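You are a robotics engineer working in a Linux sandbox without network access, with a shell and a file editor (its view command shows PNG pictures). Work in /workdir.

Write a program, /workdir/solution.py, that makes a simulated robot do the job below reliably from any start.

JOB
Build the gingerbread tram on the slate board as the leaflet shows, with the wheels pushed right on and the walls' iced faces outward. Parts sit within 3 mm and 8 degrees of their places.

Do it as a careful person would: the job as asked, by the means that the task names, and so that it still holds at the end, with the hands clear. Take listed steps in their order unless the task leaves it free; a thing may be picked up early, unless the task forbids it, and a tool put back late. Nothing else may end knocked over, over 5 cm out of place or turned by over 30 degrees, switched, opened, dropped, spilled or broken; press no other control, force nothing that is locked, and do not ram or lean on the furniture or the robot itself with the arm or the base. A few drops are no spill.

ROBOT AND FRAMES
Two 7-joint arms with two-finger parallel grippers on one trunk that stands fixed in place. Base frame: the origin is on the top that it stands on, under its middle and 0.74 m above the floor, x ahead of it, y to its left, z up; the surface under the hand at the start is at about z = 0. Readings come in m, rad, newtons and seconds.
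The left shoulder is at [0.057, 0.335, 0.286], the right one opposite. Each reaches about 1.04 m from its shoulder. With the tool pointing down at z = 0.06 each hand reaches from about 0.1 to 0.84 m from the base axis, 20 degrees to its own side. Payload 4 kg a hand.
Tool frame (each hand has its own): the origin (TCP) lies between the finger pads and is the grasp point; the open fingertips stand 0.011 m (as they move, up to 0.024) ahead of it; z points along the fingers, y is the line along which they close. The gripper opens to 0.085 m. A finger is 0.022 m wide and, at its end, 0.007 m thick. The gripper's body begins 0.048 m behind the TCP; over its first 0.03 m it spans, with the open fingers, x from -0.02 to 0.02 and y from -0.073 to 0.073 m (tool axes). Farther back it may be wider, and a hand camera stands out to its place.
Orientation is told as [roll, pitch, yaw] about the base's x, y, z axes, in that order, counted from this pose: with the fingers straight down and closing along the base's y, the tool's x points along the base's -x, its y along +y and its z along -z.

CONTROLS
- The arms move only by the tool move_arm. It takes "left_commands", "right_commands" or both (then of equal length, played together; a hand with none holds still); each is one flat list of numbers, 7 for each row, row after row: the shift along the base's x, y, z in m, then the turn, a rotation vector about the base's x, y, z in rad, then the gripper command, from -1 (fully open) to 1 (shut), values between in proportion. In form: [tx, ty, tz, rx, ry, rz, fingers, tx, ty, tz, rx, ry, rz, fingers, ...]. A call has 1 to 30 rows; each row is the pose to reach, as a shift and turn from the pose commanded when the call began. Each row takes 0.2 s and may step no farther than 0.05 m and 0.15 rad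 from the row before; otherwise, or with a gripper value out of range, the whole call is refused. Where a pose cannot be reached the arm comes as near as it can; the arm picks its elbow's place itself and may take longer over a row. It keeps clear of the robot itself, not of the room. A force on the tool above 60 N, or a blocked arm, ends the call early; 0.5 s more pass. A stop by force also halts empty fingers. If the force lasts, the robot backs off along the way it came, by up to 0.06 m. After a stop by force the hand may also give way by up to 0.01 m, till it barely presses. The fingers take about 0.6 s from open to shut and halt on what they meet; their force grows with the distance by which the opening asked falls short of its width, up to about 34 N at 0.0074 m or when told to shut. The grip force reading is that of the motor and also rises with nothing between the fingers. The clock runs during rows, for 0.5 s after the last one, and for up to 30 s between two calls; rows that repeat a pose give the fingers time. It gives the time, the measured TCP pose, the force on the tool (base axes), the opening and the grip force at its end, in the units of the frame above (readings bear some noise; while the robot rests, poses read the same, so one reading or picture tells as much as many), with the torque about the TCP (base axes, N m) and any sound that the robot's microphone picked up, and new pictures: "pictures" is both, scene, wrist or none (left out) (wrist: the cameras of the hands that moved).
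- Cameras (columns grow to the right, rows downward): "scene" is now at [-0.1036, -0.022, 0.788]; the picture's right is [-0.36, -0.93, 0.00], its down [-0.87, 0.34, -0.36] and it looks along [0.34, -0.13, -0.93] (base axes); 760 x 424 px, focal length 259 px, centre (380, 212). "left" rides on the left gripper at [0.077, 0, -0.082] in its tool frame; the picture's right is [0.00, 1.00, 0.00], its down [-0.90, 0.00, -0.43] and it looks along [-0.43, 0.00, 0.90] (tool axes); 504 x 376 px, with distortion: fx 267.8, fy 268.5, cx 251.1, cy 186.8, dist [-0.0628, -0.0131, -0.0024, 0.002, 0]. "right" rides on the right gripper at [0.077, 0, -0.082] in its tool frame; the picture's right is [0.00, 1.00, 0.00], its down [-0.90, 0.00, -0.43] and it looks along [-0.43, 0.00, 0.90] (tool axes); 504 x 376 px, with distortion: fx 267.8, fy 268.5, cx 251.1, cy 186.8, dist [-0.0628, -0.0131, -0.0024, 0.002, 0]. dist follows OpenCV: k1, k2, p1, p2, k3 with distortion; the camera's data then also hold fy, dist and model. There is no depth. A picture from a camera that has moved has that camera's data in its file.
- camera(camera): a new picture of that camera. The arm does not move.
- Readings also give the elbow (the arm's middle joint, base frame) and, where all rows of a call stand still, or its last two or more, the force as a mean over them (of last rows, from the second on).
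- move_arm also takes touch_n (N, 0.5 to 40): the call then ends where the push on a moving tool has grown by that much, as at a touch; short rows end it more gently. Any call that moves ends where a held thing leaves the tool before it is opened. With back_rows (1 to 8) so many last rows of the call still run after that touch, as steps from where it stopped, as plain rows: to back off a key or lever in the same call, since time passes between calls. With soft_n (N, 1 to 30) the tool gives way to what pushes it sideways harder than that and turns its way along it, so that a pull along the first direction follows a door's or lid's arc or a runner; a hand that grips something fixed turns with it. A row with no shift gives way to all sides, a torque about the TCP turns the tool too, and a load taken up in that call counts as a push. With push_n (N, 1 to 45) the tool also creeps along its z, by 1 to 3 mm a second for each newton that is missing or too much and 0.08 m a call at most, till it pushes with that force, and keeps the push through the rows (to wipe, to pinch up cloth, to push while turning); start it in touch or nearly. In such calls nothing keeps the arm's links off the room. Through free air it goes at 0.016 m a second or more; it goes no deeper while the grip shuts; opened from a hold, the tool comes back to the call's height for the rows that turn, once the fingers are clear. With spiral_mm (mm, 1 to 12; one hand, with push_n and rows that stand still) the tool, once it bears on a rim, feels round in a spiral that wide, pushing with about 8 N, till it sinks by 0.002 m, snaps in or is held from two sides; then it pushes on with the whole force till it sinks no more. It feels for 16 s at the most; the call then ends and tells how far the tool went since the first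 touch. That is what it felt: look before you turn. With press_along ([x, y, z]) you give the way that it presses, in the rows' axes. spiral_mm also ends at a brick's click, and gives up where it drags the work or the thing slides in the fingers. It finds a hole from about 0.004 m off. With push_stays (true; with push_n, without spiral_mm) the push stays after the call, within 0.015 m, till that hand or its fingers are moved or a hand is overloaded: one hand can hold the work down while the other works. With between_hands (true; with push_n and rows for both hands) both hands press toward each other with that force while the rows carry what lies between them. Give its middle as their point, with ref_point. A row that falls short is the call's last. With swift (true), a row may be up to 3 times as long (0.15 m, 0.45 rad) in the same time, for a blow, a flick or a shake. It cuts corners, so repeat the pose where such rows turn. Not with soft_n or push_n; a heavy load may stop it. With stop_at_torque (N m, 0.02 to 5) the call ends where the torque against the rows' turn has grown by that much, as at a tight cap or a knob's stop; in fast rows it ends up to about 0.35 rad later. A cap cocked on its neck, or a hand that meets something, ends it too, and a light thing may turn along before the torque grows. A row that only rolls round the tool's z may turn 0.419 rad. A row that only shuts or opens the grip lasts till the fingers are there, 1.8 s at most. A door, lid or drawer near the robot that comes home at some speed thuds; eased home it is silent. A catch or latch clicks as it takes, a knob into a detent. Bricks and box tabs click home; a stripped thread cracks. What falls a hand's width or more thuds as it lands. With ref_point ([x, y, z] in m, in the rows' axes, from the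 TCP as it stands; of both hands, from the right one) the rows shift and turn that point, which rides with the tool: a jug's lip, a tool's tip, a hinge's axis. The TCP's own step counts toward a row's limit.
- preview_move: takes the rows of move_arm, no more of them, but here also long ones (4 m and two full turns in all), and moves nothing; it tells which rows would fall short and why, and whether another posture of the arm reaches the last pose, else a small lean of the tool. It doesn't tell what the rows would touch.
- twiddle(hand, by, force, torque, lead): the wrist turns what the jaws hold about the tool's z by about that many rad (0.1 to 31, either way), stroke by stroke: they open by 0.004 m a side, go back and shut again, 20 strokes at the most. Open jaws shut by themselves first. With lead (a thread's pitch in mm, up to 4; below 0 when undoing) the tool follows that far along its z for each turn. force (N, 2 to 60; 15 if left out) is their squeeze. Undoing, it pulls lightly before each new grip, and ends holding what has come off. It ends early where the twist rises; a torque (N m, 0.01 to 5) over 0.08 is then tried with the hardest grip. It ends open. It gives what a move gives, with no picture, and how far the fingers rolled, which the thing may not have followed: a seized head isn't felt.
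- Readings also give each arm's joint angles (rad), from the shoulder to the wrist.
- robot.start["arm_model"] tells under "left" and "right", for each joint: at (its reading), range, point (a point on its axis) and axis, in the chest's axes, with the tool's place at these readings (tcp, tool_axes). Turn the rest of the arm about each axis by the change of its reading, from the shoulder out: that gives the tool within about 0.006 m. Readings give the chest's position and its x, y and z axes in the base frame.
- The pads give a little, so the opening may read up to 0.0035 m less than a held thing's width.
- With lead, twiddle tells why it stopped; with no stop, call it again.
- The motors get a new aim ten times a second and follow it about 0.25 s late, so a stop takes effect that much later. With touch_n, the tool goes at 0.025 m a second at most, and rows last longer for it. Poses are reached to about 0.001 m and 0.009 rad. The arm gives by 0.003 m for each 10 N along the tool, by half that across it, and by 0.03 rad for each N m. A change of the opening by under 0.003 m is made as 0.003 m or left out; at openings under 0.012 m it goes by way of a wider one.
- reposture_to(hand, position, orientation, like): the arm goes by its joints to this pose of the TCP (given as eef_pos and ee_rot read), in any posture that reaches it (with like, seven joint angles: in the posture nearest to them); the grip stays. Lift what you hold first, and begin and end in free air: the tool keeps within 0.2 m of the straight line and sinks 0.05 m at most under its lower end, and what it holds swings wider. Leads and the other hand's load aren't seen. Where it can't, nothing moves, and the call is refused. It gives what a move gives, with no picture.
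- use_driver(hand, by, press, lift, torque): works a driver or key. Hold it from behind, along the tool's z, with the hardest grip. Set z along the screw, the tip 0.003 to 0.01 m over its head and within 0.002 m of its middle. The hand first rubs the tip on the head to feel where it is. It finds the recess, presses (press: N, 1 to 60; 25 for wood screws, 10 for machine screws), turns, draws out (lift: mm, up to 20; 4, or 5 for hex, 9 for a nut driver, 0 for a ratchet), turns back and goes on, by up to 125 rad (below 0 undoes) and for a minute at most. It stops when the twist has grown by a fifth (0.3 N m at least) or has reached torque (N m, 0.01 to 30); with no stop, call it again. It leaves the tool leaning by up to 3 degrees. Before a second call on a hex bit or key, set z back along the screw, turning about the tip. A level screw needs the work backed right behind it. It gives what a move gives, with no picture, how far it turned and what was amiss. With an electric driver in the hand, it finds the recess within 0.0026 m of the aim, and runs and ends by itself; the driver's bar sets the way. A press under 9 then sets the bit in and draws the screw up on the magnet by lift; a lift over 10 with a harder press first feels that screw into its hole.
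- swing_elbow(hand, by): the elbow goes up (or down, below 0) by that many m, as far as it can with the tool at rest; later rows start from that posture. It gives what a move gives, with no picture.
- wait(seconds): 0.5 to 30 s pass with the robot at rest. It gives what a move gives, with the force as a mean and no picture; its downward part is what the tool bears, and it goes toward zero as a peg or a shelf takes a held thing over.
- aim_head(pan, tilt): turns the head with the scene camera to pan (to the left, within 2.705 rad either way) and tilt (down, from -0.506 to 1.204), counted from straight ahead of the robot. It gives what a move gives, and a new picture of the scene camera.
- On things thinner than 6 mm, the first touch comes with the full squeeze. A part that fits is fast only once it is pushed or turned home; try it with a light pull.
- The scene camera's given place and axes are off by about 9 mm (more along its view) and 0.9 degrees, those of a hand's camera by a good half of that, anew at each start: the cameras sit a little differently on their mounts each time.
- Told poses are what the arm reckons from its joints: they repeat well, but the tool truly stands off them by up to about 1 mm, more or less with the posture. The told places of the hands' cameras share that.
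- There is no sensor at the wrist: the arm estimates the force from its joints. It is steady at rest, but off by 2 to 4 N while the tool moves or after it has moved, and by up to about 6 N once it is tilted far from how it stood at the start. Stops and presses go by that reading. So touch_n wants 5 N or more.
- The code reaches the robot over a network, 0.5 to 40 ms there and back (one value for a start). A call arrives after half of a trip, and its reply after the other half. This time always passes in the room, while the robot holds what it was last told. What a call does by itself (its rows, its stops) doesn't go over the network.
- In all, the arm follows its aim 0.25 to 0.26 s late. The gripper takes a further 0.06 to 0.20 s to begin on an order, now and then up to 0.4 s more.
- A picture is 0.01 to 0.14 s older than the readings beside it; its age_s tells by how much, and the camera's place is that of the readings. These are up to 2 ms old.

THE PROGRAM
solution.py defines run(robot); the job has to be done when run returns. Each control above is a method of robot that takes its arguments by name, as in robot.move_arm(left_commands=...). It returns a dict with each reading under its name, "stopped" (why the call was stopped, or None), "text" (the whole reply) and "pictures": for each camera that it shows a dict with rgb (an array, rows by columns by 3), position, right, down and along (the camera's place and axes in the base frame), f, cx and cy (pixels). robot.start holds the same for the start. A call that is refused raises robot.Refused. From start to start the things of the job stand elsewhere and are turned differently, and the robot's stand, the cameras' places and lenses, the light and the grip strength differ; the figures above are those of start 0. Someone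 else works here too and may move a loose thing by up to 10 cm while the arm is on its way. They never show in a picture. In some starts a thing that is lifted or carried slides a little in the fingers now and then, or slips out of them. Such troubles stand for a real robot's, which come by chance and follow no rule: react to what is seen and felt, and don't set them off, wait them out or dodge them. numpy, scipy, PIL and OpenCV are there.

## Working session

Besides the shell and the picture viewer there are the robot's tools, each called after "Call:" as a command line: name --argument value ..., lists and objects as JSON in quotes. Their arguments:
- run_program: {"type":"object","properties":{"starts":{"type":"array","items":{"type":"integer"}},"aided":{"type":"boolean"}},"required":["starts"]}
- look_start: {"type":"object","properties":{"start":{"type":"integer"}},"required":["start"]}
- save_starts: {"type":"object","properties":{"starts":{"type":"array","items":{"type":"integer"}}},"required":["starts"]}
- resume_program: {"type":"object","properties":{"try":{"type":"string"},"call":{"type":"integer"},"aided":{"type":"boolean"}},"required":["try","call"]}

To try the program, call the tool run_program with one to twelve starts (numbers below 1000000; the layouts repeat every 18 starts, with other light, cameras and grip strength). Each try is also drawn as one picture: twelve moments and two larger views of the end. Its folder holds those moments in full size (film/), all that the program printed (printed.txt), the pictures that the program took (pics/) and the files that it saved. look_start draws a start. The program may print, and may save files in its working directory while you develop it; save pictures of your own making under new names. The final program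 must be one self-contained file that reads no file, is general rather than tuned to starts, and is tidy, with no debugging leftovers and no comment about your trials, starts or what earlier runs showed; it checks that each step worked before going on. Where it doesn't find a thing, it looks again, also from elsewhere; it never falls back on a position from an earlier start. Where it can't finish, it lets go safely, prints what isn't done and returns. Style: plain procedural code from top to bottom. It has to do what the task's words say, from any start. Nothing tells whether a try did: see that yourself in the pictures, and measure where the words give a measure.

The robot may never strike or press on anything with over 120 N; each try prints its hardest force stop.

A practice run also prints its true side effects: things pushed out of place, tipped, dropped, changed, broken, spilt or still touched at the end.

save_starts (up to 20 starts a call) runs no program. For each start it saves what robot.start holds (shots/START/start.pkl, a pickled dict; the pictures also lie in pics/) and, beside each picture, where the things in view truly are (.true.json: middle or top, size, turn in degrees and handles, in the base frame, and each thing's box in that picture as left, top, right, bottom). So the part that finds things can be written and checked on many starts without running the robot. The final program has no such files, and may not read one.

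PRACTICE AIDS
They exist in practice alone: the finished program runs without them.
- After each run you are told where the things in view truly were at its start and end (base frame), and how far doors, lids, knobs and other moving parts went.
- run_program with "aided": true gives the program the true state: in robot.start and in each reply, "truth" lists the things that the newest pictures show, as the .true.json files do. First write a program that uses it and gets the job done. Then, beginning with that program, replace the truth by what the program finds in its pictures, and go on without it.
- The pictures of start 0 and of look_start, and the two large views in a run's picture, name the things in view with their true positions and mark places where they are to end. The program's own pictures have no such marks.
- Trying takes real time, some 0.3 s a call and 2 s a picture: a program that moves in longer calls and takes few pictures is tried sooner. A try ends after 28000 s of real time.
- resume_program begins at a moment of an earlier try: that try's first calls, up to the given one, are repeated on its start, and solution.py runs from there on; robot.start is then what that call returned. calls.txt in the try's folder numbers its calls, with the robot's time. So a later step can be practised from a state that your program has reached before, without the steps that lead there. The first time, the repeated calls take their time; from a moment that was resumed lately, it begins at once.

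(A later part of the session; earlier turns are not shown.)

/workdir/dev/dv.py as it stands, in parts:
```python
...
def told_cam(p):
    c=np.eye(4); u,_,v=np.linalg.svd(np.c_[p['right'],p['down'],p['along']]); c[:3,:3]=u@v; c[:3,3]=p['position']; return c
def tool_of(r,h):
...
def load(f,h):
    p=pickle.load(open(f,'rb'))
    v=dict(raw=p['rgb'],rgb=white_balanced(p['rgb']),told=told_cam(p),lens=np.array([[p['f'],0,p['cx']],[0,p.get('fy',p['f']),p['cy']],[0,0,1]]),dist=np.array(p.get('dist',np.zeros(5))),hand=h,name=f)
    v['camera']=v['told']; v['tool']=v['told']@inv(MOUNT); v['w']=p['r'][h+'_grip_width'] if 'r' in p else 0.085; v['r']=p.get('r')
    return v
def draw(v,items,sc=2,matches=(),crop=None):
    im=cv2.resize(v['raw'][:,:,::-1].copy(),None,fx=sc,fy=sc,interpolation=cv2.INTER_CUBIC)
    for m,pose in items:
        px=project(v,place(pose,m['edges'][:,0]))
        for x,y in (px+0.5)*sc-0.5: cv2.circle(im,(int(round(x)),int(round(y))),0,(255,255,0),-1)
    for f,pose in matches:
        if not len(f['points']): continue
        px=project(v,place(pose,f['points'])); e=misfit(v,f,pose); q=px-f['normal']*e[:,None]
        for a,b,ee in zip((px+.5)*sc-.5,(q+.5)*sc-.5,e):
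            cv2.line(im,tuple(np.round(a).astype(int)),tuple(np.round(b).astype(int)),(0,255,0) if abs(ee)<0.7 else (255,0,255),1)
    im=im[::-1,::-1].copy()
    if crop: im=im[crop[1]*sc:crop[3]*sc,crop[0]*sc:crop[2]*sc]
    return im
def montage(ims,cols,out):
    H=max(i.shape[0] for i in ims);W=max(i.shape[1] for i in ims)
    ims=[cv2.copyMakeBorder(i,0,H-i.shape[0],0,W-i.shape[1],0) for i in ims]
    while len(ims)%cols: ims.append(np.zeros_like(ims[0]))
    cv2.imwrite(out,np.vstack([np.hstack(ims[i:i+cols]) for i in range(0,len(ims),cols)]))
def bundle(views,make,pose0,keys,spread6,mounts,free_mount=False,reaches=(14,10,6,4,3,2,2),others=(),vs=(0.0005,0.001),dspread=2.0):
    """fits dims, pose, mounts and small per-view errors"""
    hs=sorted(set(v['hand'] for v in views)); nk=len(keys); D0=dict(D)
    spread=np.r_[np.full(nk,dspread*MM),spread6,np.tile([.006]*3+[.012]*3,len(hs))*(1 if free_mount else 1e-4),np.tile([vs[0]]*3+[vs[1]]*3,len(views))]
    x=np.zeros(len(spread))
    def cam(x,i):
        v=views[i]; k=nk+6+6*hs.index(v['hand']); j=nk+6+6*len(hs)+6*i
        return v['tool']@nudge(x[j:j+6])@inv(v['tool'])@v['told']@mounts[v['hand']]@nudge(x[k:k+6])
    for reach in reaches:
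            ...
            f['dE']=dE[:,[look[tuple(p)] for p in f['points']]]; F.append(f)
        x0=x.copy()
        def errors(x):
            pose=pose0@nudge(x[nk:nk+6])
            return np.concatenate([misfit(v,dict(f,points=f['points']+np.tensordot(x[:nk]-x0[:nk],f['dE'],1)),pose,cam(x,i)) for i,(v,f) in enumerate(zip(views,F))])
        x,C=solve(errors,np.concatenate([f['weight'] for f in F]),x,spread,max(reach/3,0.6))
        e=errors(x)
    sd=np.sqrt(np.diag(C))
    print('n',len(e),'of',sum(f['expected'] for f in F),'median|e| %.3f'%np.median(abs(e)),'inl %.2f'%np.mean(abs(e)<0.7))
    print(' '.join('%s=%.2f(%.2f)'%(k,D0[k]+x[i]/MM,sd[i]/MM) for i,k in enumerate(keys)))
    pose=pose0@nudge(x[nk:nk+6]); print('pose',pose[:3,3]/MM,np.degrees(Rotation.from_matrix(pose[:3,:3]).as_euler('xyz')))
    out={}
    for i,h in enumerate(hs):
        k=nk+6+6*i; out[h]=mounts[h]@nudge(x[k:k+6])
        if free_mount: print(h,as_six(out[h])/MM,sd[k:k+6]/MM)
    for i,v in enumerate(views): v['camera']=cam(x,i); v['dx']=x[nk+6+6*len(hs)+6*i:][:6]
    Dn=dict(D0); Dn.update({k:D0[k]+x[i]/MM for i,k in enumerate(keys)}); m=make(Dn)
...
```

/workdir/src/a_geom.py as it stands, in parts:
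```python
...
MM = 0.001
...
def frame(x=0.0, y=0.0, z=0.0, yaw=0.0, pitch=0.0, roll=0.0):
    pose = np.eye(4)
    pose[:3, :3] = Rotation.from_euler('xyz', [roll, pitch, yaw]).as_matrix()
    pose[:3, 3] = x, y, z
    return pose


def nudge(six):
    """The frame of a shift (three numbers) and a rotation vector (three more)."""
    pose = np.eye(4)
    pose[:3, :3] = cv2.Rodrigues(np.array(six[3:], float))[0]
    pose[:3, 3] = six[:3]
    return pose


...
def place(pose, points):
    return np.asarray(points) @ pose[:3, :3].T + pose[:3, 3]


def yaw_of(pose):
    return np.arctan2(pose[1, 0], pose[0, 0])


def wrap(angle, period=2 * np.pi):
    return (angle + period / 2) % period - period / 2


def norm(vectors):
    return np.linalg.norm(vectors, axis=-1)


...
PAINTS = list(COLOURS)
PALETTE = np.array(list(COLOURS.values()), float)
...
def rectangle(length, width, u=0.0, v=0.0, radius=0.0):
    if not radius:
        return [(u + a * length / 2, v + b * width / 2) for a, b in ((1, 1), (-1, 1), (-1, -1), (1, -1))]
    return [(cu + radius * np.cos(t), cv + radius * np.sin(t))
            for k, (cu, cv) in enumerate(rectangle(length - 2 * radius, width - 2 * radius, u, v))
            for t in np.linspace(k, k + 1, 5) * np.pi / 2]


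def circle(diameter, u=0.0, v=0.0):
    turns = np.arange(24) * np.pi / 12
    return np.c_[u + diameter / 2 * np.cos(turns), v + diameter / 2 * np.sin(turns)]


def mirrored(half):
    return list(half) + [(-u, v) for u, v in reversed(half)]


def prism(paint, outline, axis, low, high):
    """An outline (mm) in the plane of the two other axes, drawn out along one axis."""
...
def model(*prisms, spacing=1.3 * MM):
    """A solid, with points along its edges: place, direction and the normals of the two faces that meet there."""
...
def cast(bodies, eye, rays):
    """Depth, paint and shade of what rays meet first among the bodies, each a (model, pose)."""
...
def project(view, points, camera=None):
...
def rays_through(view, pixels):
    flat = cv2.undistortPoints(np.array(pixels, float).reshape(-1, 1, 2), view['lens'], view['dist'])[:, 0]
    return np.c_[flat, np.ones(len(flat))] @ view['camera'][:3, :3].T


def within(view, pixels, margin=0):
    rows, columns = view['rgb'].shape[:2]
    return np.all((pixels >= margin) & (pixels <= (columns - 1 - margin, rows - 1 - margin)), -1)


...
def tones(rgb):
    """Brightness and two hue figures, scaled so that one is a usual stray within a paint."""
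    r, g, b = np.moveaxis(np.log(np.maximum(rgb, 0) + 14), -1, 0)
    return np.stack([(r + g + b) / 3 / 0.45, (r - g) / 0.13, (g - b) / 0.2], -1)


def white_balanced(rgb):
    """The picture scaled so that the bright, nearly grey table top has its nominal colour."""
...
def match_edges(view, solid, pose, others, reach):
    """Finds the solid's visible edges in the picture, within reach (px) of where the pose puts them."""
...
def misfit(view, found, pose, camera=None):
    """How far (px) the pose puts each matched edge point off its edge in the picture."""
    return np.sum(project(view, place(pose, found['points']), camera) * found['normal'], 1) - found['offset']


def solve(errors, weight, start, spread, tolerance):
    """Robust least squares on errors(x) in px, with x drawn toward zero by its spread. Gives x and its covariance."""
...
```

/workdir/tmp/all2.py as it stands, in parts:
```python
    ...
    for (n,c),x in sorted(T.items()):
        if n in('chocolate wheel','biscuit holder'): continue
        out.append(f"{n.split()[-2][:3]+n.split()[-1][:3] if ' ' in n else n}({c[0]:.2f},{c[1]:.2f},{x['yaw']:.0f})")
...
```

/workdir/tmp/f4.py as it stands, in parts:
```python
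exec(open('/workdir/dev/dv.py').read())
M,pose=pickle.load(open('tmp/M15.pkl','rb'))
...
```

View /workdir/tmp/a.png

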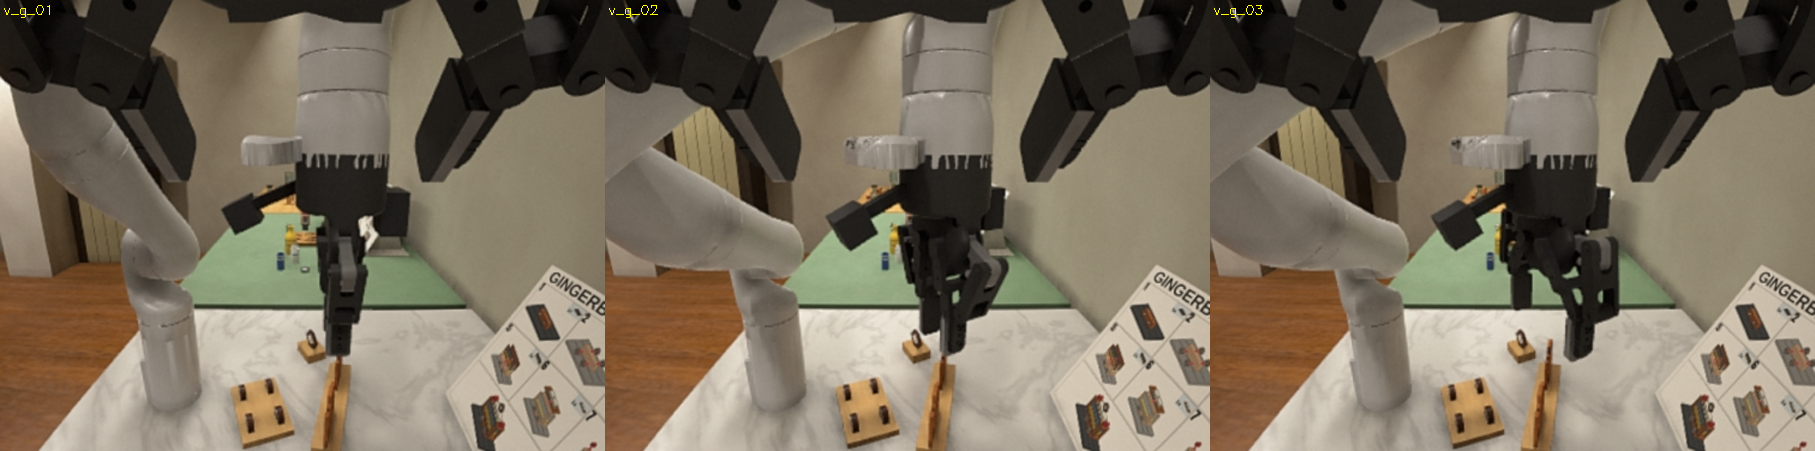

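View /workdir/tmp/b.png

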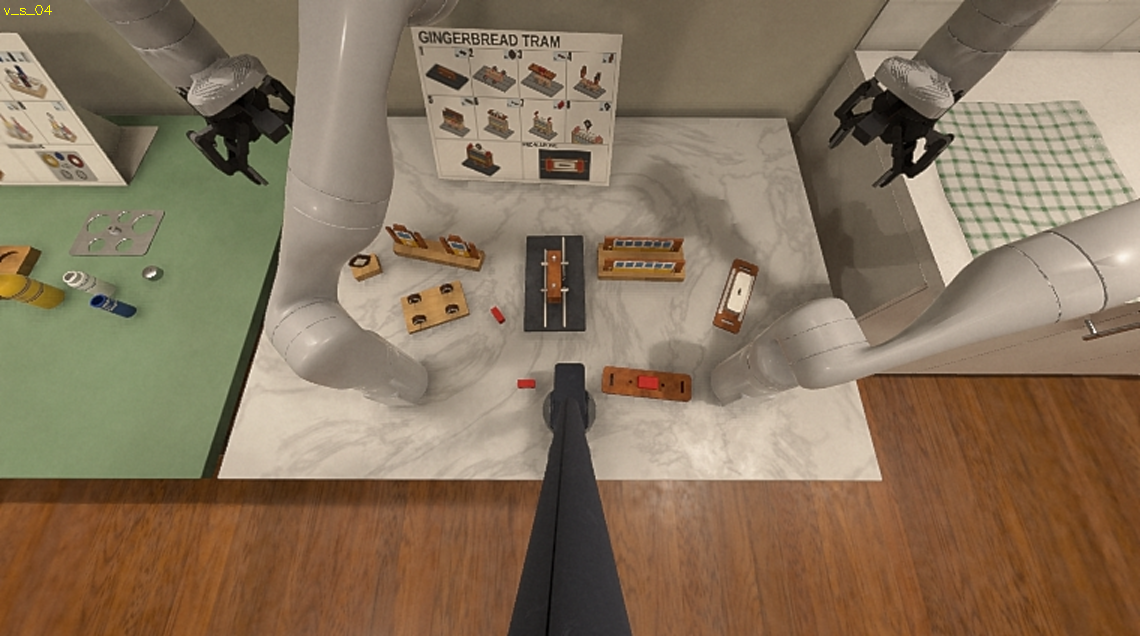

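```bash
cd /workdir; cat > src/b_parts.py <<'E'


# ---------------------------------------------------------------- the kit (mm)

def band(width, low, high, u=0.0):
    return rectangle(width, high - low, u, (low + high) / 2)


def at(x=0.0, y=0.0, z=0.0, yaw=0.0, pitch=0.0, roll=0.0):
    """A frame given in mm and degrees."""
    return frame(x * MM, y * MM, z * MM, *np.radians([yaw, pitch, roll]))


BOTH = (1, -1)
BOARD = model(
    prism('slate', rectangle(230, 129.8), 'z', 0, 13.9),
    prism('ginger', rectangle(110.2, 27.7), 'z', 13.9, 45.9),
    *[prism('icing', rectangle(218, 3.2, 0, s * 20.1), 'z', 13.9, 14.9) for s in BOTH],
    *[prism('icing', circle(5.9, s * 32.2, 31.5), 'y', -28.9, 28.9) for s in BOTH],
    *[prism('icing', circle(6, s * 32.2), 'z', 45.9, 58.3) for s in BOTH])
WHEEL = model(
    prism('chocolate', circle(28), 'y', -5, 5),
    *[prism('icing', circle(21), 'y', s * 5, s * 5.3) for s in BOTH],
    *[prism('chocolate', circle(15.6), 'y', s * 5, s * 5.32) for s in BOTH])
FLOOR = model(
    prism('ginger', rectangle(176, 54, radius=8), 'z', 0, 10),
    prism('red', rectangle(39.7, 23.8, radius=3), 'z', 10, 22.8),
    *[prism('hollow', circle(6.4, s * 32.1), 'z', 10, 10.02) for s in BOTH],
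    *[prism('hollow', rectangle(6.3, 24.4, s * 70.1), 'z', 10, 10.02) for s in BOTH])
END_WALL = model(
    prism('ginger', mirrored([(12, -14), (12, 0), (37, 0), (37, 59.8), (26.6, 59.8), (26.6, 30), (19.5, 30),
                              (19.5, 59.8), (12, 59.8), (12, 75.8)]), 'y', -3, 3),
    prism('icing', band(35.7, 29, 57), 'y', 3, 3.2),
    prism('blue', band(28.2, 33.2, 53.2), 'y', 3, 3.22),
    prism('yellow', band(35.7, 2.3, 29), 'y', 3, 3.2))
SIDE_WALL = model(
    prism('ginger', mirrored([(66.5, 0), (66.5, 30), (73.6, 30), (73.6, 0), (84, 0), (84, 59.8)]), 'y', -3, 3),
    prism('icing', band(129, 29.5, 57), 'y', 3, 3.2),
    *[prism('blue', band(15.7, 33.6, 53.2, k * 20.67), 'y', 3, 3.22) for k in np.arange(6) - 2.5],
    prism('yellow', band(129, 2.3, 29.5), 'y', 3, 3.2))
ROOF = model(
    prism('ginger', rectangle(176, 56, radius=8), 'z', 0, 6),
    prism('icing', rectangle(96.4, 30.4, radius=8), 'z', 6, 20),
    prism('hollow', rectangle(16.4, 6.5), 'z', 20, 20.02),
    *[prism('icing', rectangle(116.2, 7.2, 0, s * 21.5), 'z', 6, 6.3) for s in BOTH],
    *[prism('hollow', rectangle(6.8, 24.9, s * 70.1), 'z', 6, 6.02) for s in BOTH])
SIGN = model(prism('red', rectangle(34, 15), 'z', 0, 18))
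PANTOGRAPH = model(
    prism('chocolate', mirrored([(8, -13), (8, 0), (10.5, 0), (25, 19), (9, 38)]), 'y', -2.9, 2.9),
    *[prism('icing', [(14.8, 19), (0, 31.4), (-14.8, 19), (0, 6.6)], 'y', s * 2.9, s * 3.1) for s in BOTH])


def holder(length, width, height):
    return model(prism('wood', rectangle(length, width), 'z', 0, height))


# Things that stand on the table, each with the parts that it holds at first.
STANDING = {
    'board': (BOARD, {}), 'floor': (FLOOR, {}), 'roof': (ROOF, {}),
    'side wall holder': (holder(190, 84, 20), {'side wall 1': (SIDE_WALL, at(0, 26, 6)),
                                               'side wall 2': (SIDE_WALL, at(0, -26, 6))}),
    'end wall holder': (holder(200, 44, 22), {'end wall 1': (END_WALL, at(60, 0, 22)),
                                              'end wall 2': (END_WALL, at(-60, 0, 22))}),
    'wheel holder': (holder(130, 84, 12), {f'wheel {k + 1}': (WHEEL, at(x, y, 19.5))
                                           for k, (x, y) in enumerate(rectangle(70, 50))}),
    'pantograph holder': (holder(56, 44, 20), {'pantograph': (PANTOGRAPH, at(0, 0, 20))}),
    'sign 1': (SIGN, {}), 'sign 2': (SIGN, {})}

DOWN = np.diag([-1.0, 1.0, -1.0, 1.0])


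def fingertip_lead(width):
    """How far the fingertips stand ahead of the TCP at this opening."""
    return 0.024 - 0.013 * (min(max(width, 0), 0.085) / 0.085) ** 2.3


def gripper(width):
    """The fingers and their links in the tool frame, for what they hide from the hand's camera."""
    gap, tip = width / 2 / MM, fingertip_lead(width) / MM
    pad = [(gap - 0.6, tip + 0.8), (gap + 7.2, tip + 0.8), (gap + 14.5, tip - 8), (gap + 15, tip - 39), (gap - 0.6, tip - 39)]
    links = [(gap - 0.6, tip - 36), (gap + 18, tip - 30), (gap + 36, tip - 37), (78, -70), (0, -70), (0, -50)]
    return model(*[prism('finger', [(s * y, z) for y, z in outline], 'x', -half, half)
                   for s in BOTH for outline, half in ((pad, 11.8), (links, 16))], spacing=1)
E
cat > src/c_see.py <<'E'


# ---------------------------------------------------------------- finding things in a picture

def make_view(picture, mount):
    u, _, v = np.linalg.svd(np.c_[picture['right'], picture['down'], picture['along']])
    told = np.eye(4)
    told[:3, :3], told[:3, 3] = u @ v, picture['position']
    lens = np.array([[picture['f'], 0, picture['cx']], [0, picture.get('fy', picture['f']), picture['cy']], [0, 0, 1]])
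    return {'rgb': white_balanced(picture['rgb']), 'told': told, 'camera': told @ mount, 'lens': lens,
            'dist': np.array(picture.get('dist', np.zeros(5)), float), 'hidden': []}


def paint_shares(view):
    """For each pixel, how likely it shows each paint."""
    if 'shares' not in view:
        seen = tones(view['rgb'])
        odds = np.stack([np.exp(-0.35 * np.sum((seen - tone) ** 2, -1)) + 1e-9
                         for tone in tones(PALETTE[:PAINTS.index('hollow')] * 0.85).astype(np.float32)], -1)
        odds[..., 0] += odds[..., PAINTS.index('icing')]
        odds[..., PAINTS.index('icing')] = 0
        view['shares'] = odds / (odds.sum(-1, keepdims=True) + 0.003)
    return view['shares']


def level_grid(centre, half, step):
    ticks = np.arange(-half, half + 1) * step
    return np.stack([*np.meshgrid(centre[0] + ticks, centre[1] + ticks), np.full((len(ticks),) * 2, centre[2])], -1)


def moved(bodies, pose):
    return [(solid, pose @ own) for solid, own in bodies]


def corners(bodies):
    return np.vstack([place(pose, np.stack(np.meshgrid(*zip(solid['low'], solid['high'])), -1).reshape(-1, 3))
                      for solid, pose in bodies])


def search(view, bodies, centre, radius, yaws):
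    """Slides and turns a coloured drawing of the bodies over the table around centre. Gives (score, pose) by rank."""
    eye, box = view['camera'][:3, 3], corners(bodies)
    height = np.ptp(box[:, 2])
    middle = np.array([centre[0], centre[1], box[:, 2].max() - height / 2])
    size = norm(box[:, :2]).max() + height / 2 * min(norm(middle[:2] - eye[:2]) / (eye[2] - middle[2]), 2)
    step = max(size / 26, 1.5 * MM)
    half, slack = int(size / step) + 4, int(radius / step) + 1
    window = level_grid(middle, half + slack, step)
    pixels = project(view, window)
    blind = ~within(view, pixels) | np.isfinite(cast(view['hidden'], eye, window.reshape(-1, 3) - eye)[0]).reshape(window.shape[:2])
    shares = paint_shares(view)[tuple(np.where(blind[..., None], 0, pixels + 0.5).astype(int).T[::-1])].transpose(1, 0, 2)
    shares[blind] = 0.35
    rays = level_grid(middle, half, step).reshape(-1, 3) - eye
    results = []
    for yaw in yaws:
        depth, paint, _ = (a.reshape(2 * half + 1, -1) for a in cast(moved(bodies, frame(*middle[:2], 0, yaw)), eye, rays))
        inside = np.isfinite(depth)
        paint[paint == PAINTS.index('icing')] = 0
        masks = {k: (inside & (paint == k)).astype(np.float32) for k in set(paint[inside]) if k < PAINTS.index('hollow')}
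        main = max(masks, key=lambda k: masks[k].sum() * (k > 0))
        if shares[..., main][~blind].sum() < 0.15 * masks[main].sum():
            return []
        around = cv2.dilate(inside.astype(np.float32), np.ones((7, 7))) - inside
        terms = [(shares[..., k], mask) for k, mask in masks.items()]
        terms.append((np.where(blind, 0.35, 0.5 + 0.5 * shares[..., 0] - 0.5 * shares[..., main]), around))
        score = sum(cv2.matchTemplate(np.ascontiguousarray(share, np.float32), mask.astype(np.float32), cv2.TM_CCORR)
                    / mask.sum() ** 0.5 for share, mask in terms) / sum(mask.sum() ** 0.5 for _, mask in terms)
        peaks = np.argwhere(score == cv2.dilate(score, np.ones((9, 9))))
        for row, column in sorted(peaks, key=lambda p: -score[tuple(p)])[:3]:
            results.append((score[row, column], frame(*window[row + half, column + half, :2], 0, yaw)))
    return sorted(results, key=lambda result: -result[0])


def search_table(view, bodies, period):
    """The same over the whole table; one result for each spot."""
    yaws = np.arange(0, period, np.radians(12))
    results = [result for x in np.arange(0.08, 0.6, 0.16) for y in np.arange(-0.48, 0.5, 0.16)
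               for result in search(view, bodies, (x, y), 0.085, yaws)]
    spots = []
    for score, pose in sorted(results, key=lambda result: -result[0]):
        if len(spots) < 6 and all(norm(pose[:2, 3] - other[:2, 3]) > 0.025 for _, other in spots):
            spots.append((score, pose))
    return spots


def refine(views, bodies, guess, spread, others=(), reaches=(6, 3, 2)):
    """Fits the pose of a rigid group of bodies to the edges in the views.

    spread says how far the pose may be from the guess: three shifts and three turns, in its own axes.
    Gives the pose, the share of the expected edge points that agree with it, and their number."""
    x, spread = np.zeros(6), np.array(spread, float)
    for reach in reaches:
        group = moved(bodies, guess @ nudge(x))
        matches = [(view, own, match_edges(view, *group[k], [*group[:k], *group[k + 1:], *others, *view['hidden']], reach))
                   for view in views for k, (_, own) in enumerate(bodies)]

        def errors(six):
            pose = guess @ nudge(six)
            return np.concatenate([misfit(view, found, pose @ own) for view, own, found in matches])

        weight = np.concatenate([found['weight'] for _, _, found in matches])
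        x, covariance = solve(errors, weight, x, spread, max(reach / 3, 0.6))
    agreeing = int(np.sum(np.abs(errors(x)) < 1.0))
    expected = sum(found['expected'] for _, _, found in matches)
    return {'pose': guess @ nudge(x), 'share': agreeing / max(expected, 1), 'count': agreeing,
            'doubt': np.sqrt(np.diag(covariance))}
E
cat > dev/dv2.py <<'E'
import pickle,glob,sys,json,time
for f in('a_geom','b_parts','c_see'): exec(open('/workdir/src/%s.py'%f).read())
np.set_printoptions(precision=2,suppress=True,linewidth=170)
_s=open('/workdir/dev/dv.py').read(); exec(_s[_s.index('def draw'):_s.index('def bundle')])
def truth(s):
    T={}
    for c in ['scene','left','right']:
        for x in json.load(open(f'/workdir/shots/{s}/pics/000_{c}.true.json'))['things']: T[(x['name'],tuple(x['centre']))]=x
    out={}
    for (n,c),x in T.items(): out.setdefault(n,[]).append((np.array(c),np.radians(x['yaw'])))
    g=lambda n:[(np.mean([c for c,y in out[n]],0),out[n][0][1])] if n in out else []
    return {'board':g('slate board'),'floor':g('gingerbread floor'),'roof':g('gingerbread roof'),'side wall holder':g('gingerbread side wall'),'end wall holder':g('gingerbread end wall'),'wheel holder':g('chocolate wheel'),'pantograph holder':g('chocolate pantograph'),'sign 1':out['marzipan sign']}
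E
cat > tmp/d1.py <<'E'
exec(open('/workdir/dev/dv2.py').read())
for s in map(int,sys.argv[1:]):
    d=pickle.load(open(f'shots/{s}/start.pkl','rb')); v=make_view(d['pictures']['scene'],np.eye(4)); T=truth(s); t=time.time(); out=[]
    for n,tr in T.items():
        solid,held=STANDING[n]; B=[(solid,np.eye(4)),*held.values()]; per=2*np.pi if 'wall' in n else np.pi
        r=search_table(v,B,per); o=n[:4]+':'
        for sc,p in r[:2+(n=='sign 1')]:
            e=min([(norm(p[:2,3]-c[:2]),wrap(yaw_of(p)-y-np.pi,per)) for c,y in tr] or [(9,0)])
            o+=' %.2f'%sc+('(%d,%d)'%(e[0]*1000,np.degrees(e[1])) if e[0]<0.05 else 'x')
        out.append(o)
    print(s,' | '.join(out),'%.0fs'%(time.time()-t),flush=True)
E
export OMP_NUM_THREADS=1 OPENBLAS_NUM_THREADS=1; python3 tmp/d1.py 0 1 2 3 4 5 6 7 8 > tmp/o1 & python3 tmp/d1.py 9 10 11 12 13 14 15 16 17 > tmp/o2; wait; cat tmp/o1 tmp/o2
```

```text
0 boar: 0.63(21,0) 0.45x | floo: 0.68(16,2) 0.48x | roof: 0.67(22,4) 0.66x | side: 0.54(23,178) 0.51x | end : 0.59(26,-176) 0.53x | whee: 0.59(25,3) 0.47x | pant: 0.59(26,0) 0.48x | sign: 0.70(19,5) 0.67(25,0) 0.67x 24s
1 boar: 0.58(21,4) 0.46x | floo: 0.69(19,-4) 0.45x | roof: 0.69(23,0) 0.66(38,-49) | side: 0.52(26,-175) 0.47x | end : 0.59(17,176) 0.51x | whee: 0.58(16,-4) 0.47(27,43) | pant: 0.59(14,-4) 0.49x | sign: 0.66x 0.65(18,11) 0.64(19,8) 22s
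2 boar: 0.64(30,0) 0.55(21,0) | floo: 0.70(38,4) 0.46x | roof: 0.67x 0.67(40,-5) | side: 0.54(37,-177) 0.46x | end : 0.63(22,-179) 0.50x | whee: 0.60(25,0) 0.47x | pant: 0.60(23,4) 0.48x | sign: 0.82(27,0) 0.73(28,6) 0.69x 22s
3 boar: 0.60(6,4) 0.50(41,4) | floo: 0.70(5,4) 0.44x | roof: 0.68(1,-4) 0.67x | side: 0.53(6,178) 0.47x | end : 0.62(5,-178) 0.52x | whee: 0.60(8,0) 0.47x | pant: 0.59(7,-6) 0.48x | sign: 0.77(6,4) 0.75(6,0) 0.68x 23s
4 boar: 0.61(18,2) 0.47x | floo: 0.72(9,0) 0.47x | roof: 0.69(15,0) 0.67x | side: 0.53(19,-176) 0.47x | end : 0.60(23,176) 0.52x | whee: 0.58(24,-6) 0.47(28,4) | pant: 0.58(27,0) 0.50x | sign: 0.68x 0.67(17,-14) 0.66(17,-5) 23s
5 boar: 0.63(2,2) 0.49(24,27) | floo: 0.73(2,4) 0.47x | roof: 0.73(0,0) 0.68x | side: 0.51(2,173) 0.46(22,-162) | end : 0.60(2,176) 0.50x | whee: 0.56(2,6) 0.47(27,-90) | pant: 0.56(1,0) 0.47x | sign: 0.76(0,9) 0.71(2,4) 0.64x 21s
6 boar: 0.58(17,-4) 0.48(41,-4) | floo: 0.72(12,4) 0.46x | roof: 0.70(10,0) 0.67x | side: 0.55(18,-179) 0.47x | end : 0.62(24,-177) 0.50x | whee: 0.59(19,-4) 0.48(40,-52) | pant: 0.59(21,6) 0.51x | sign: 0.74(17,4) 0.69(20,0) 0.67x 21s
7 boar: 0.60(12,0) 0.47x | floo: 0.75(5,0) 0.46x | roof: 0.71(7,0) 0.67(46,-35) | side: 0.53(10,176) 0.47x | end : 0.58(17,-174) 0.52x | whee: 0.58(10,-1) 0.48(41,-86) | pant: 0.61(17,-7) 0.48x | sign: 0.69(10,0) 0.68(5,4) 0.65x 22s
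8 boar: 0.59(15,-6) 0.50(32,-6) | floo: 0.69(14,-4) 0.50(36,7) | roof: 0.72(12,-1) 0.68x | side: 0.53(16,174) 0.48x | end : 0.64(12,-177) 0.52x | whee: 0.59(8,0) 0.48(37,-47) | pant: 0.48x 0.48x | sign: 0.78(10,-9) 0.76(14,4) 0.67x 21s
9 boar: 0.58(3,6) 0.52(35,-5) | floo: 0.72(6,-2) 0.45x | roof: 0.66x 0.65x | side: 0.52(18,177) 0.48x | end : 0.60(14,175) 0.54x | whee: 0.59(8,-5) 0.47(30,54) | pant: 0.59(10,0) 0.49x | sign: 0.67x 0.67(7,-8) 0.62(8,-4) 23s
10 boar: 0.61(20,-4) 0.48x | floo: 0.42x 0.42x | roof: 0.67(16,1) 0.66x | side: 0.51(19,176) 0.47x | end : 0.61(24,178) 0.50x | whee: 0.60(20,4) 0.48(33,65) | pant: 0.62(24,3) 0.49x | sign: 0.72(18,-2) 0.69(16,-11) 0.50x 20s
11 boar: 0.60(12,-4) 0.48x | floo: 0.75(2,0) 0.47x | roof: 0.68(8,-4) 0.67x | side: 0.52(13,-175) 0.46x | end : 0.60(14,-179) 0.50(23,-179) | whee: 0.58(9,7) 0.48(34,-40) | pant: 0.59(13,0) 0.48(20,83) | sign: 0.74(8,2) 0.71(5,-2) 0.62x 21s
12 boar: 0.63(16,2) 0.47x | floo: 0.74(15,4) 0.59(39,4) | roof: 0.69(20,4) 0.68x | side: 0.54(17,-176) 0.48x | end : 0.61(14,-174) 0.52x | whee: 0.57(15,-4) 0.48(26,55) | pant: 0.60(14,0) 0.49x | sign: 0.71(16,-2) 0.71(18,7) 0.69x 22s
13 boar: 0.61(7,-1) 0.47x | floo: 0.72(13,-2) 0.45x | roof: 0.66x 0.66x | side: 0.53(14,-176) 0.48x | end : 0.59(8,175) 0.53x | whee: 0.60(5,-2) 0.48(37,58) | pant: 0.62(6,2) 0.50x | sign: 0.69x 0.65(11,5) 0.49x 22s
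14 boar: 0.58(6,4) 0.48x | floo: 0.71(12,4) 0.45x | roof: 0.66x 0.66(14,4) | side: 0.53(15,177) 0.48x | end : 0.58(8,-176) 0.50x | whee: 0.60(5,3) 0.49(25,63) | pant: 0.61(3,-6) 0.51x | sign: 0.65(7,3) 0.65x 0.65(12,-5) 22s
15 boar: 0.63(9,1) 0.52(34,1) | floo: 0.75(9,4) 0.53(20,4) | roof: 0.70(7,4) 0.68x | side: 0.56(11,-2) 0.50x | end : 0.62(11,-176) 0.53x | whee: 0.63(11,0) 0.48(15,83) | pant: 0.64(10,-1) 0.50x | sign: 0.74(8,2) 0.70(11,-2) 0.67x 22s
16 boar: 0.63(15,0) 0.46(40,-22) | floo: 0.75(16,0) 0.56(22,0) | roof: 0.68(18,-4) 0.67x | side: 0.51(17,175) 0.47x | end : 0.61(16,-178) 0.52x | whee: 0.57(14,-5) 0.48(33,-66) | pant: 0.59(15,-5) 0.49x | sign: 0.71(15,7) 0.68x 0.49x 22s
17 boar: 0.63(16,0) 0.52x | floo: 0.73(16,2) 0.47x | roof: 0.71(23,0) 0.67x | side: 0.56(27,-2) 0.48x | end : 0.66(13,0) 0.54x | whee: 0.58(12,3) 0.47(42,50) | pant: 0.59(11,0) 0.50x | sign: 0.79(14,6) 0.69(24,-9) 0.67x 21s
```

```bash
cd /workdir; cat > tmp/d2.py <<'E'
exec(open('/workdir/dev/dv2.py').read())
ims=[]
for s in (1,11):
    d=pickle.load(open(f'shots/{s}/start.pkl','rb')); v=make_view(d['pictures']['scene'],np.eye(4))
    sh=paint_shares(v); im=sh@PALETTE[:sh.shape[-1]]
    for i in (v['rgb'],im): ims.append(cv2.resize(np.clip(i[120:310,200:500,::-1],0,255).astype(np.uint8),None,fx=2.5,fy=2.5,interpolation=cv2.INTER_NEAREST))
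montage(ims,2,'tmp/a.png')
# measured colours per paint
acc={}
for s in range(18):
    d=pickle.load(open(f'shots/{s}/start.pkl','rb')); T=truth(s)
    for cam in('scene','left','right'):
        v=make_view(d['pictures'][cam],np.eye(4))
        if cam!='scene': v['hidden']=[(gripper(.085),v['told']@inv(frame(0.077,0,-0.082)@np.array([[0,-0.9022,-0.4313,0],[1,0,0,0],[0,-0.4313,0.9022,0],[0,0,0,1]])))]
        for n,tr in T.items():
          for c,y in tr:
            if not within(v,project(v,c),20): continue
            solid,held=STANDING[n]; B=[(solid,np.eye(4)),*held.values()]
            r=search(v,B,c,0.04 if cam=='scene' else .015,[y+np.pi])
            if not r: continue
            f=refine([v],B,r[0][1],[.003,.003,.003,.003,.003,.02],reaches=(3,2))
            if f['share']<0.7: continue
            px=project(v,corners(moved(B,f['pose']))); lo=np.maximum(px.min(0),0).astype(int); hi=np.minimum(px.max(0),np.array(v['rgb'].shape[1::-1])-1).astype(int)
            if (hi<=lo).any(): continue
            G=np.stack(np.meshgrid(np.arange(lo[0],hi[0]),np.arange(lo[1],hi[1])),-1)
            de,pa,sh=cast(moved(B,f['pose'])+v['hidden'],v['camera'][:3,3],rays_through(v,G)); L=(pa*2+(sh>.84)).reshape(G.shape[:2])
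            for k in np.unique(L):
                m=cv2.erode((L==k).astype(np.uint8),np.ones((3,3)))>0
                if m.sum()>2: acc.setdefault((PAINTS[k//2],k%2,cam=='scene'),[]).append(np.median(v['rgb'][G[m][:,1],G[m][:,0]],0))
for k in sorted(acc):
    a=np.array(acc[k]); print(k,len(a),np.median(a,0).round(),'tone sd',tones(a).std(0),'off',np.median(tones(a),0)-tones(np.array(COLOURS[k[0]])*(1 if k[1] else .68)))
E
python3 tmp/d2.py
```

```text
('blue', np.int64(0), False) 25 [ 87.  96. 113.] tone sd [0.34 0.71 0.36] off [-0.17  1.95  0.54]
('blue', np.int64(0), True) 35 [ 70.  87. 108.] tone sd [0.25 0.5  0.17] off [-0.42  1.36  0.26]
('chocolate', np.int64(0), False) 3 [86. 65. 49.] tone sd [0.96 0.94 0.57] off [ 0.66 -0.49  0.76]
('chocolate', np.int64(0), True) 8 [54. 33. 18.] tone sd [0.79 1.03 0.96] off [-0.53  0.56  1.47]
('chocolate', np.int64(1), False) 6 [88. 65. 55.] tone sd [0.46 0.63 0.41] off [ 0.05 -0.35  0.26]
('chocolate', np.int64(1), True) 19 [69. 43. 27.] tone sd [0.29 0.43 0.62] off [-0.74  0.35  1.2 ]
('finger', np.int64(0), False) 1 [177. 177. 178.] tone sd [0. 0. 0.] off [ 2.78  0.   -0.01]
('ginger', np.int64(0), False) 62 [103.  60.  29.] tone sd [0.43 0.21 0.29] off [-0.48 -0.03 -0.32]
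('ginger', np.int64(0), True) 56 [107.  62.  31.] tone sd [0.32 0.4  0.4 ] off [-0.43  0.03 -0.24]
('ginger', np.int64(1), False) 76 [160.  99.  56.] tone sd [0.25 0.14 0.16] off [-0.28 -0.31 -0.73]
('ginger', np.int64(1), True) 52 [157.  94.  52.] tone sd [0.23 0.12 0.18] off [-0.36 -0.27 -0.75]
('hollow', np.int64(1), False) 14 [87. 79. 72.] tone sd [0.89 1.08 0.86] off [ 1.1  -0.38 -0.23]
('hollow', np.int64(1), True) 10 [111.  92.  84.] tone sd [1.6  2.13 0.64] off [ 1.44  0.04 -0.2 ]
('icing', np.int64(0), False) 44 [137. 121. 109.] tone sd [0.48 0.36 0.19] off [-0.47  0.64  0.29]
('icing', np.int64(0), True) 16 [168. 156. 145.] tone sd [0.29 0.16 0.09] off [0.05 0.34 0.21]
('icing', np.int64(1), False) 34 [200. 195. 192.] tone sd [0.37 0.14 0.11] off [-0.28  0.01 -0.06]
('icing', np.int64(1), True) 17 [259. 259. 254.] tone sd [0.09 0.05 0.03] off [ 0.28 -0.02 -0.02]
('red', np.int64(0), False) 14 [106.  42.  37.] tone sd [0.75 2.35 0.59] off [-0.06 -4.72  0.39]
('red', np.int64(0), True) 15 [94. 32. 27.] tone sd [1.07 2.96 0.8 ] off [-0.3  -3.    0.66]
('red', np.int64(1), False) 19 [188.  52.  46.] tone sd [0.36 0.29 0.1 ] off [ 0.04 -1.68  0.41]
('red', np.int64(1), True) 50 [183.  51.  45.] tone sd [0.29 0.34 0.11] off [-0.03 -1.81  0.47]
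('slate', np.int64(0), False) 12 [31. 31. 31.] tone sd [0.46 0.19 0.19] off [-0.9  0.6  0.5]
('slate', np.int64(0), True) 9 [65. 67. 68.] tone sd [0.95 0.18 0.2 ] off [0.39 0.51 0.51]
('slate', np.int64(1), False) 24 [66. 68. 71.] tone sd [0.18 0.06 0.05] off [-0.27  0.42  0.28]
('slate', np.int64(1), True) 18 [62. 63. 66.] tone sd [0.16 0.11 0.06] off [-0.42  0.41  0.3 ]
('table', np.int64(1), False) 97 [179. 179. 180.] tone sd [0.3  0.09 0.06] off [-0.23  0.02 -0.02]
('table', np.int64(1), True) 154 [180. 179. 178.] tone sd [0.24 0.08 0.05] off [-0.23  0.05  0.03]
('wood', np.int64(0), False) 27 [123.  98.  71.] tone sd [0.38 0.15 0.21] off [-0.2   0.01 -0.4 ]
('wood', np.int64(0), True) 56 [126.  99.  66.] tone sd [0.29 0.24 0.28] off [-0.23  0.18 -0.22]
('wood', np.int64(1), False) 44 [180. 142.  97.] tone sd [0.25 0.14 0.12] off [-0.28  0.09 -0.27]
('wood', np.int64(1), True) 71 [182. 146.  95.] tone sd [0.21 0.13 0.09] off [-0.27  0.11 -0.14]
('yellow', np.int64(0), False) 23 [148. 109.  29.] tone sd [0.53 0.28 1.06] off [-0.34  0.93 -1.91]
('yellow', np.int64(0), True) 34 [159. 122.  33.] tone sd [0.38 0.2  1.08] off [-0.08  0.93 -1.9 ]
```

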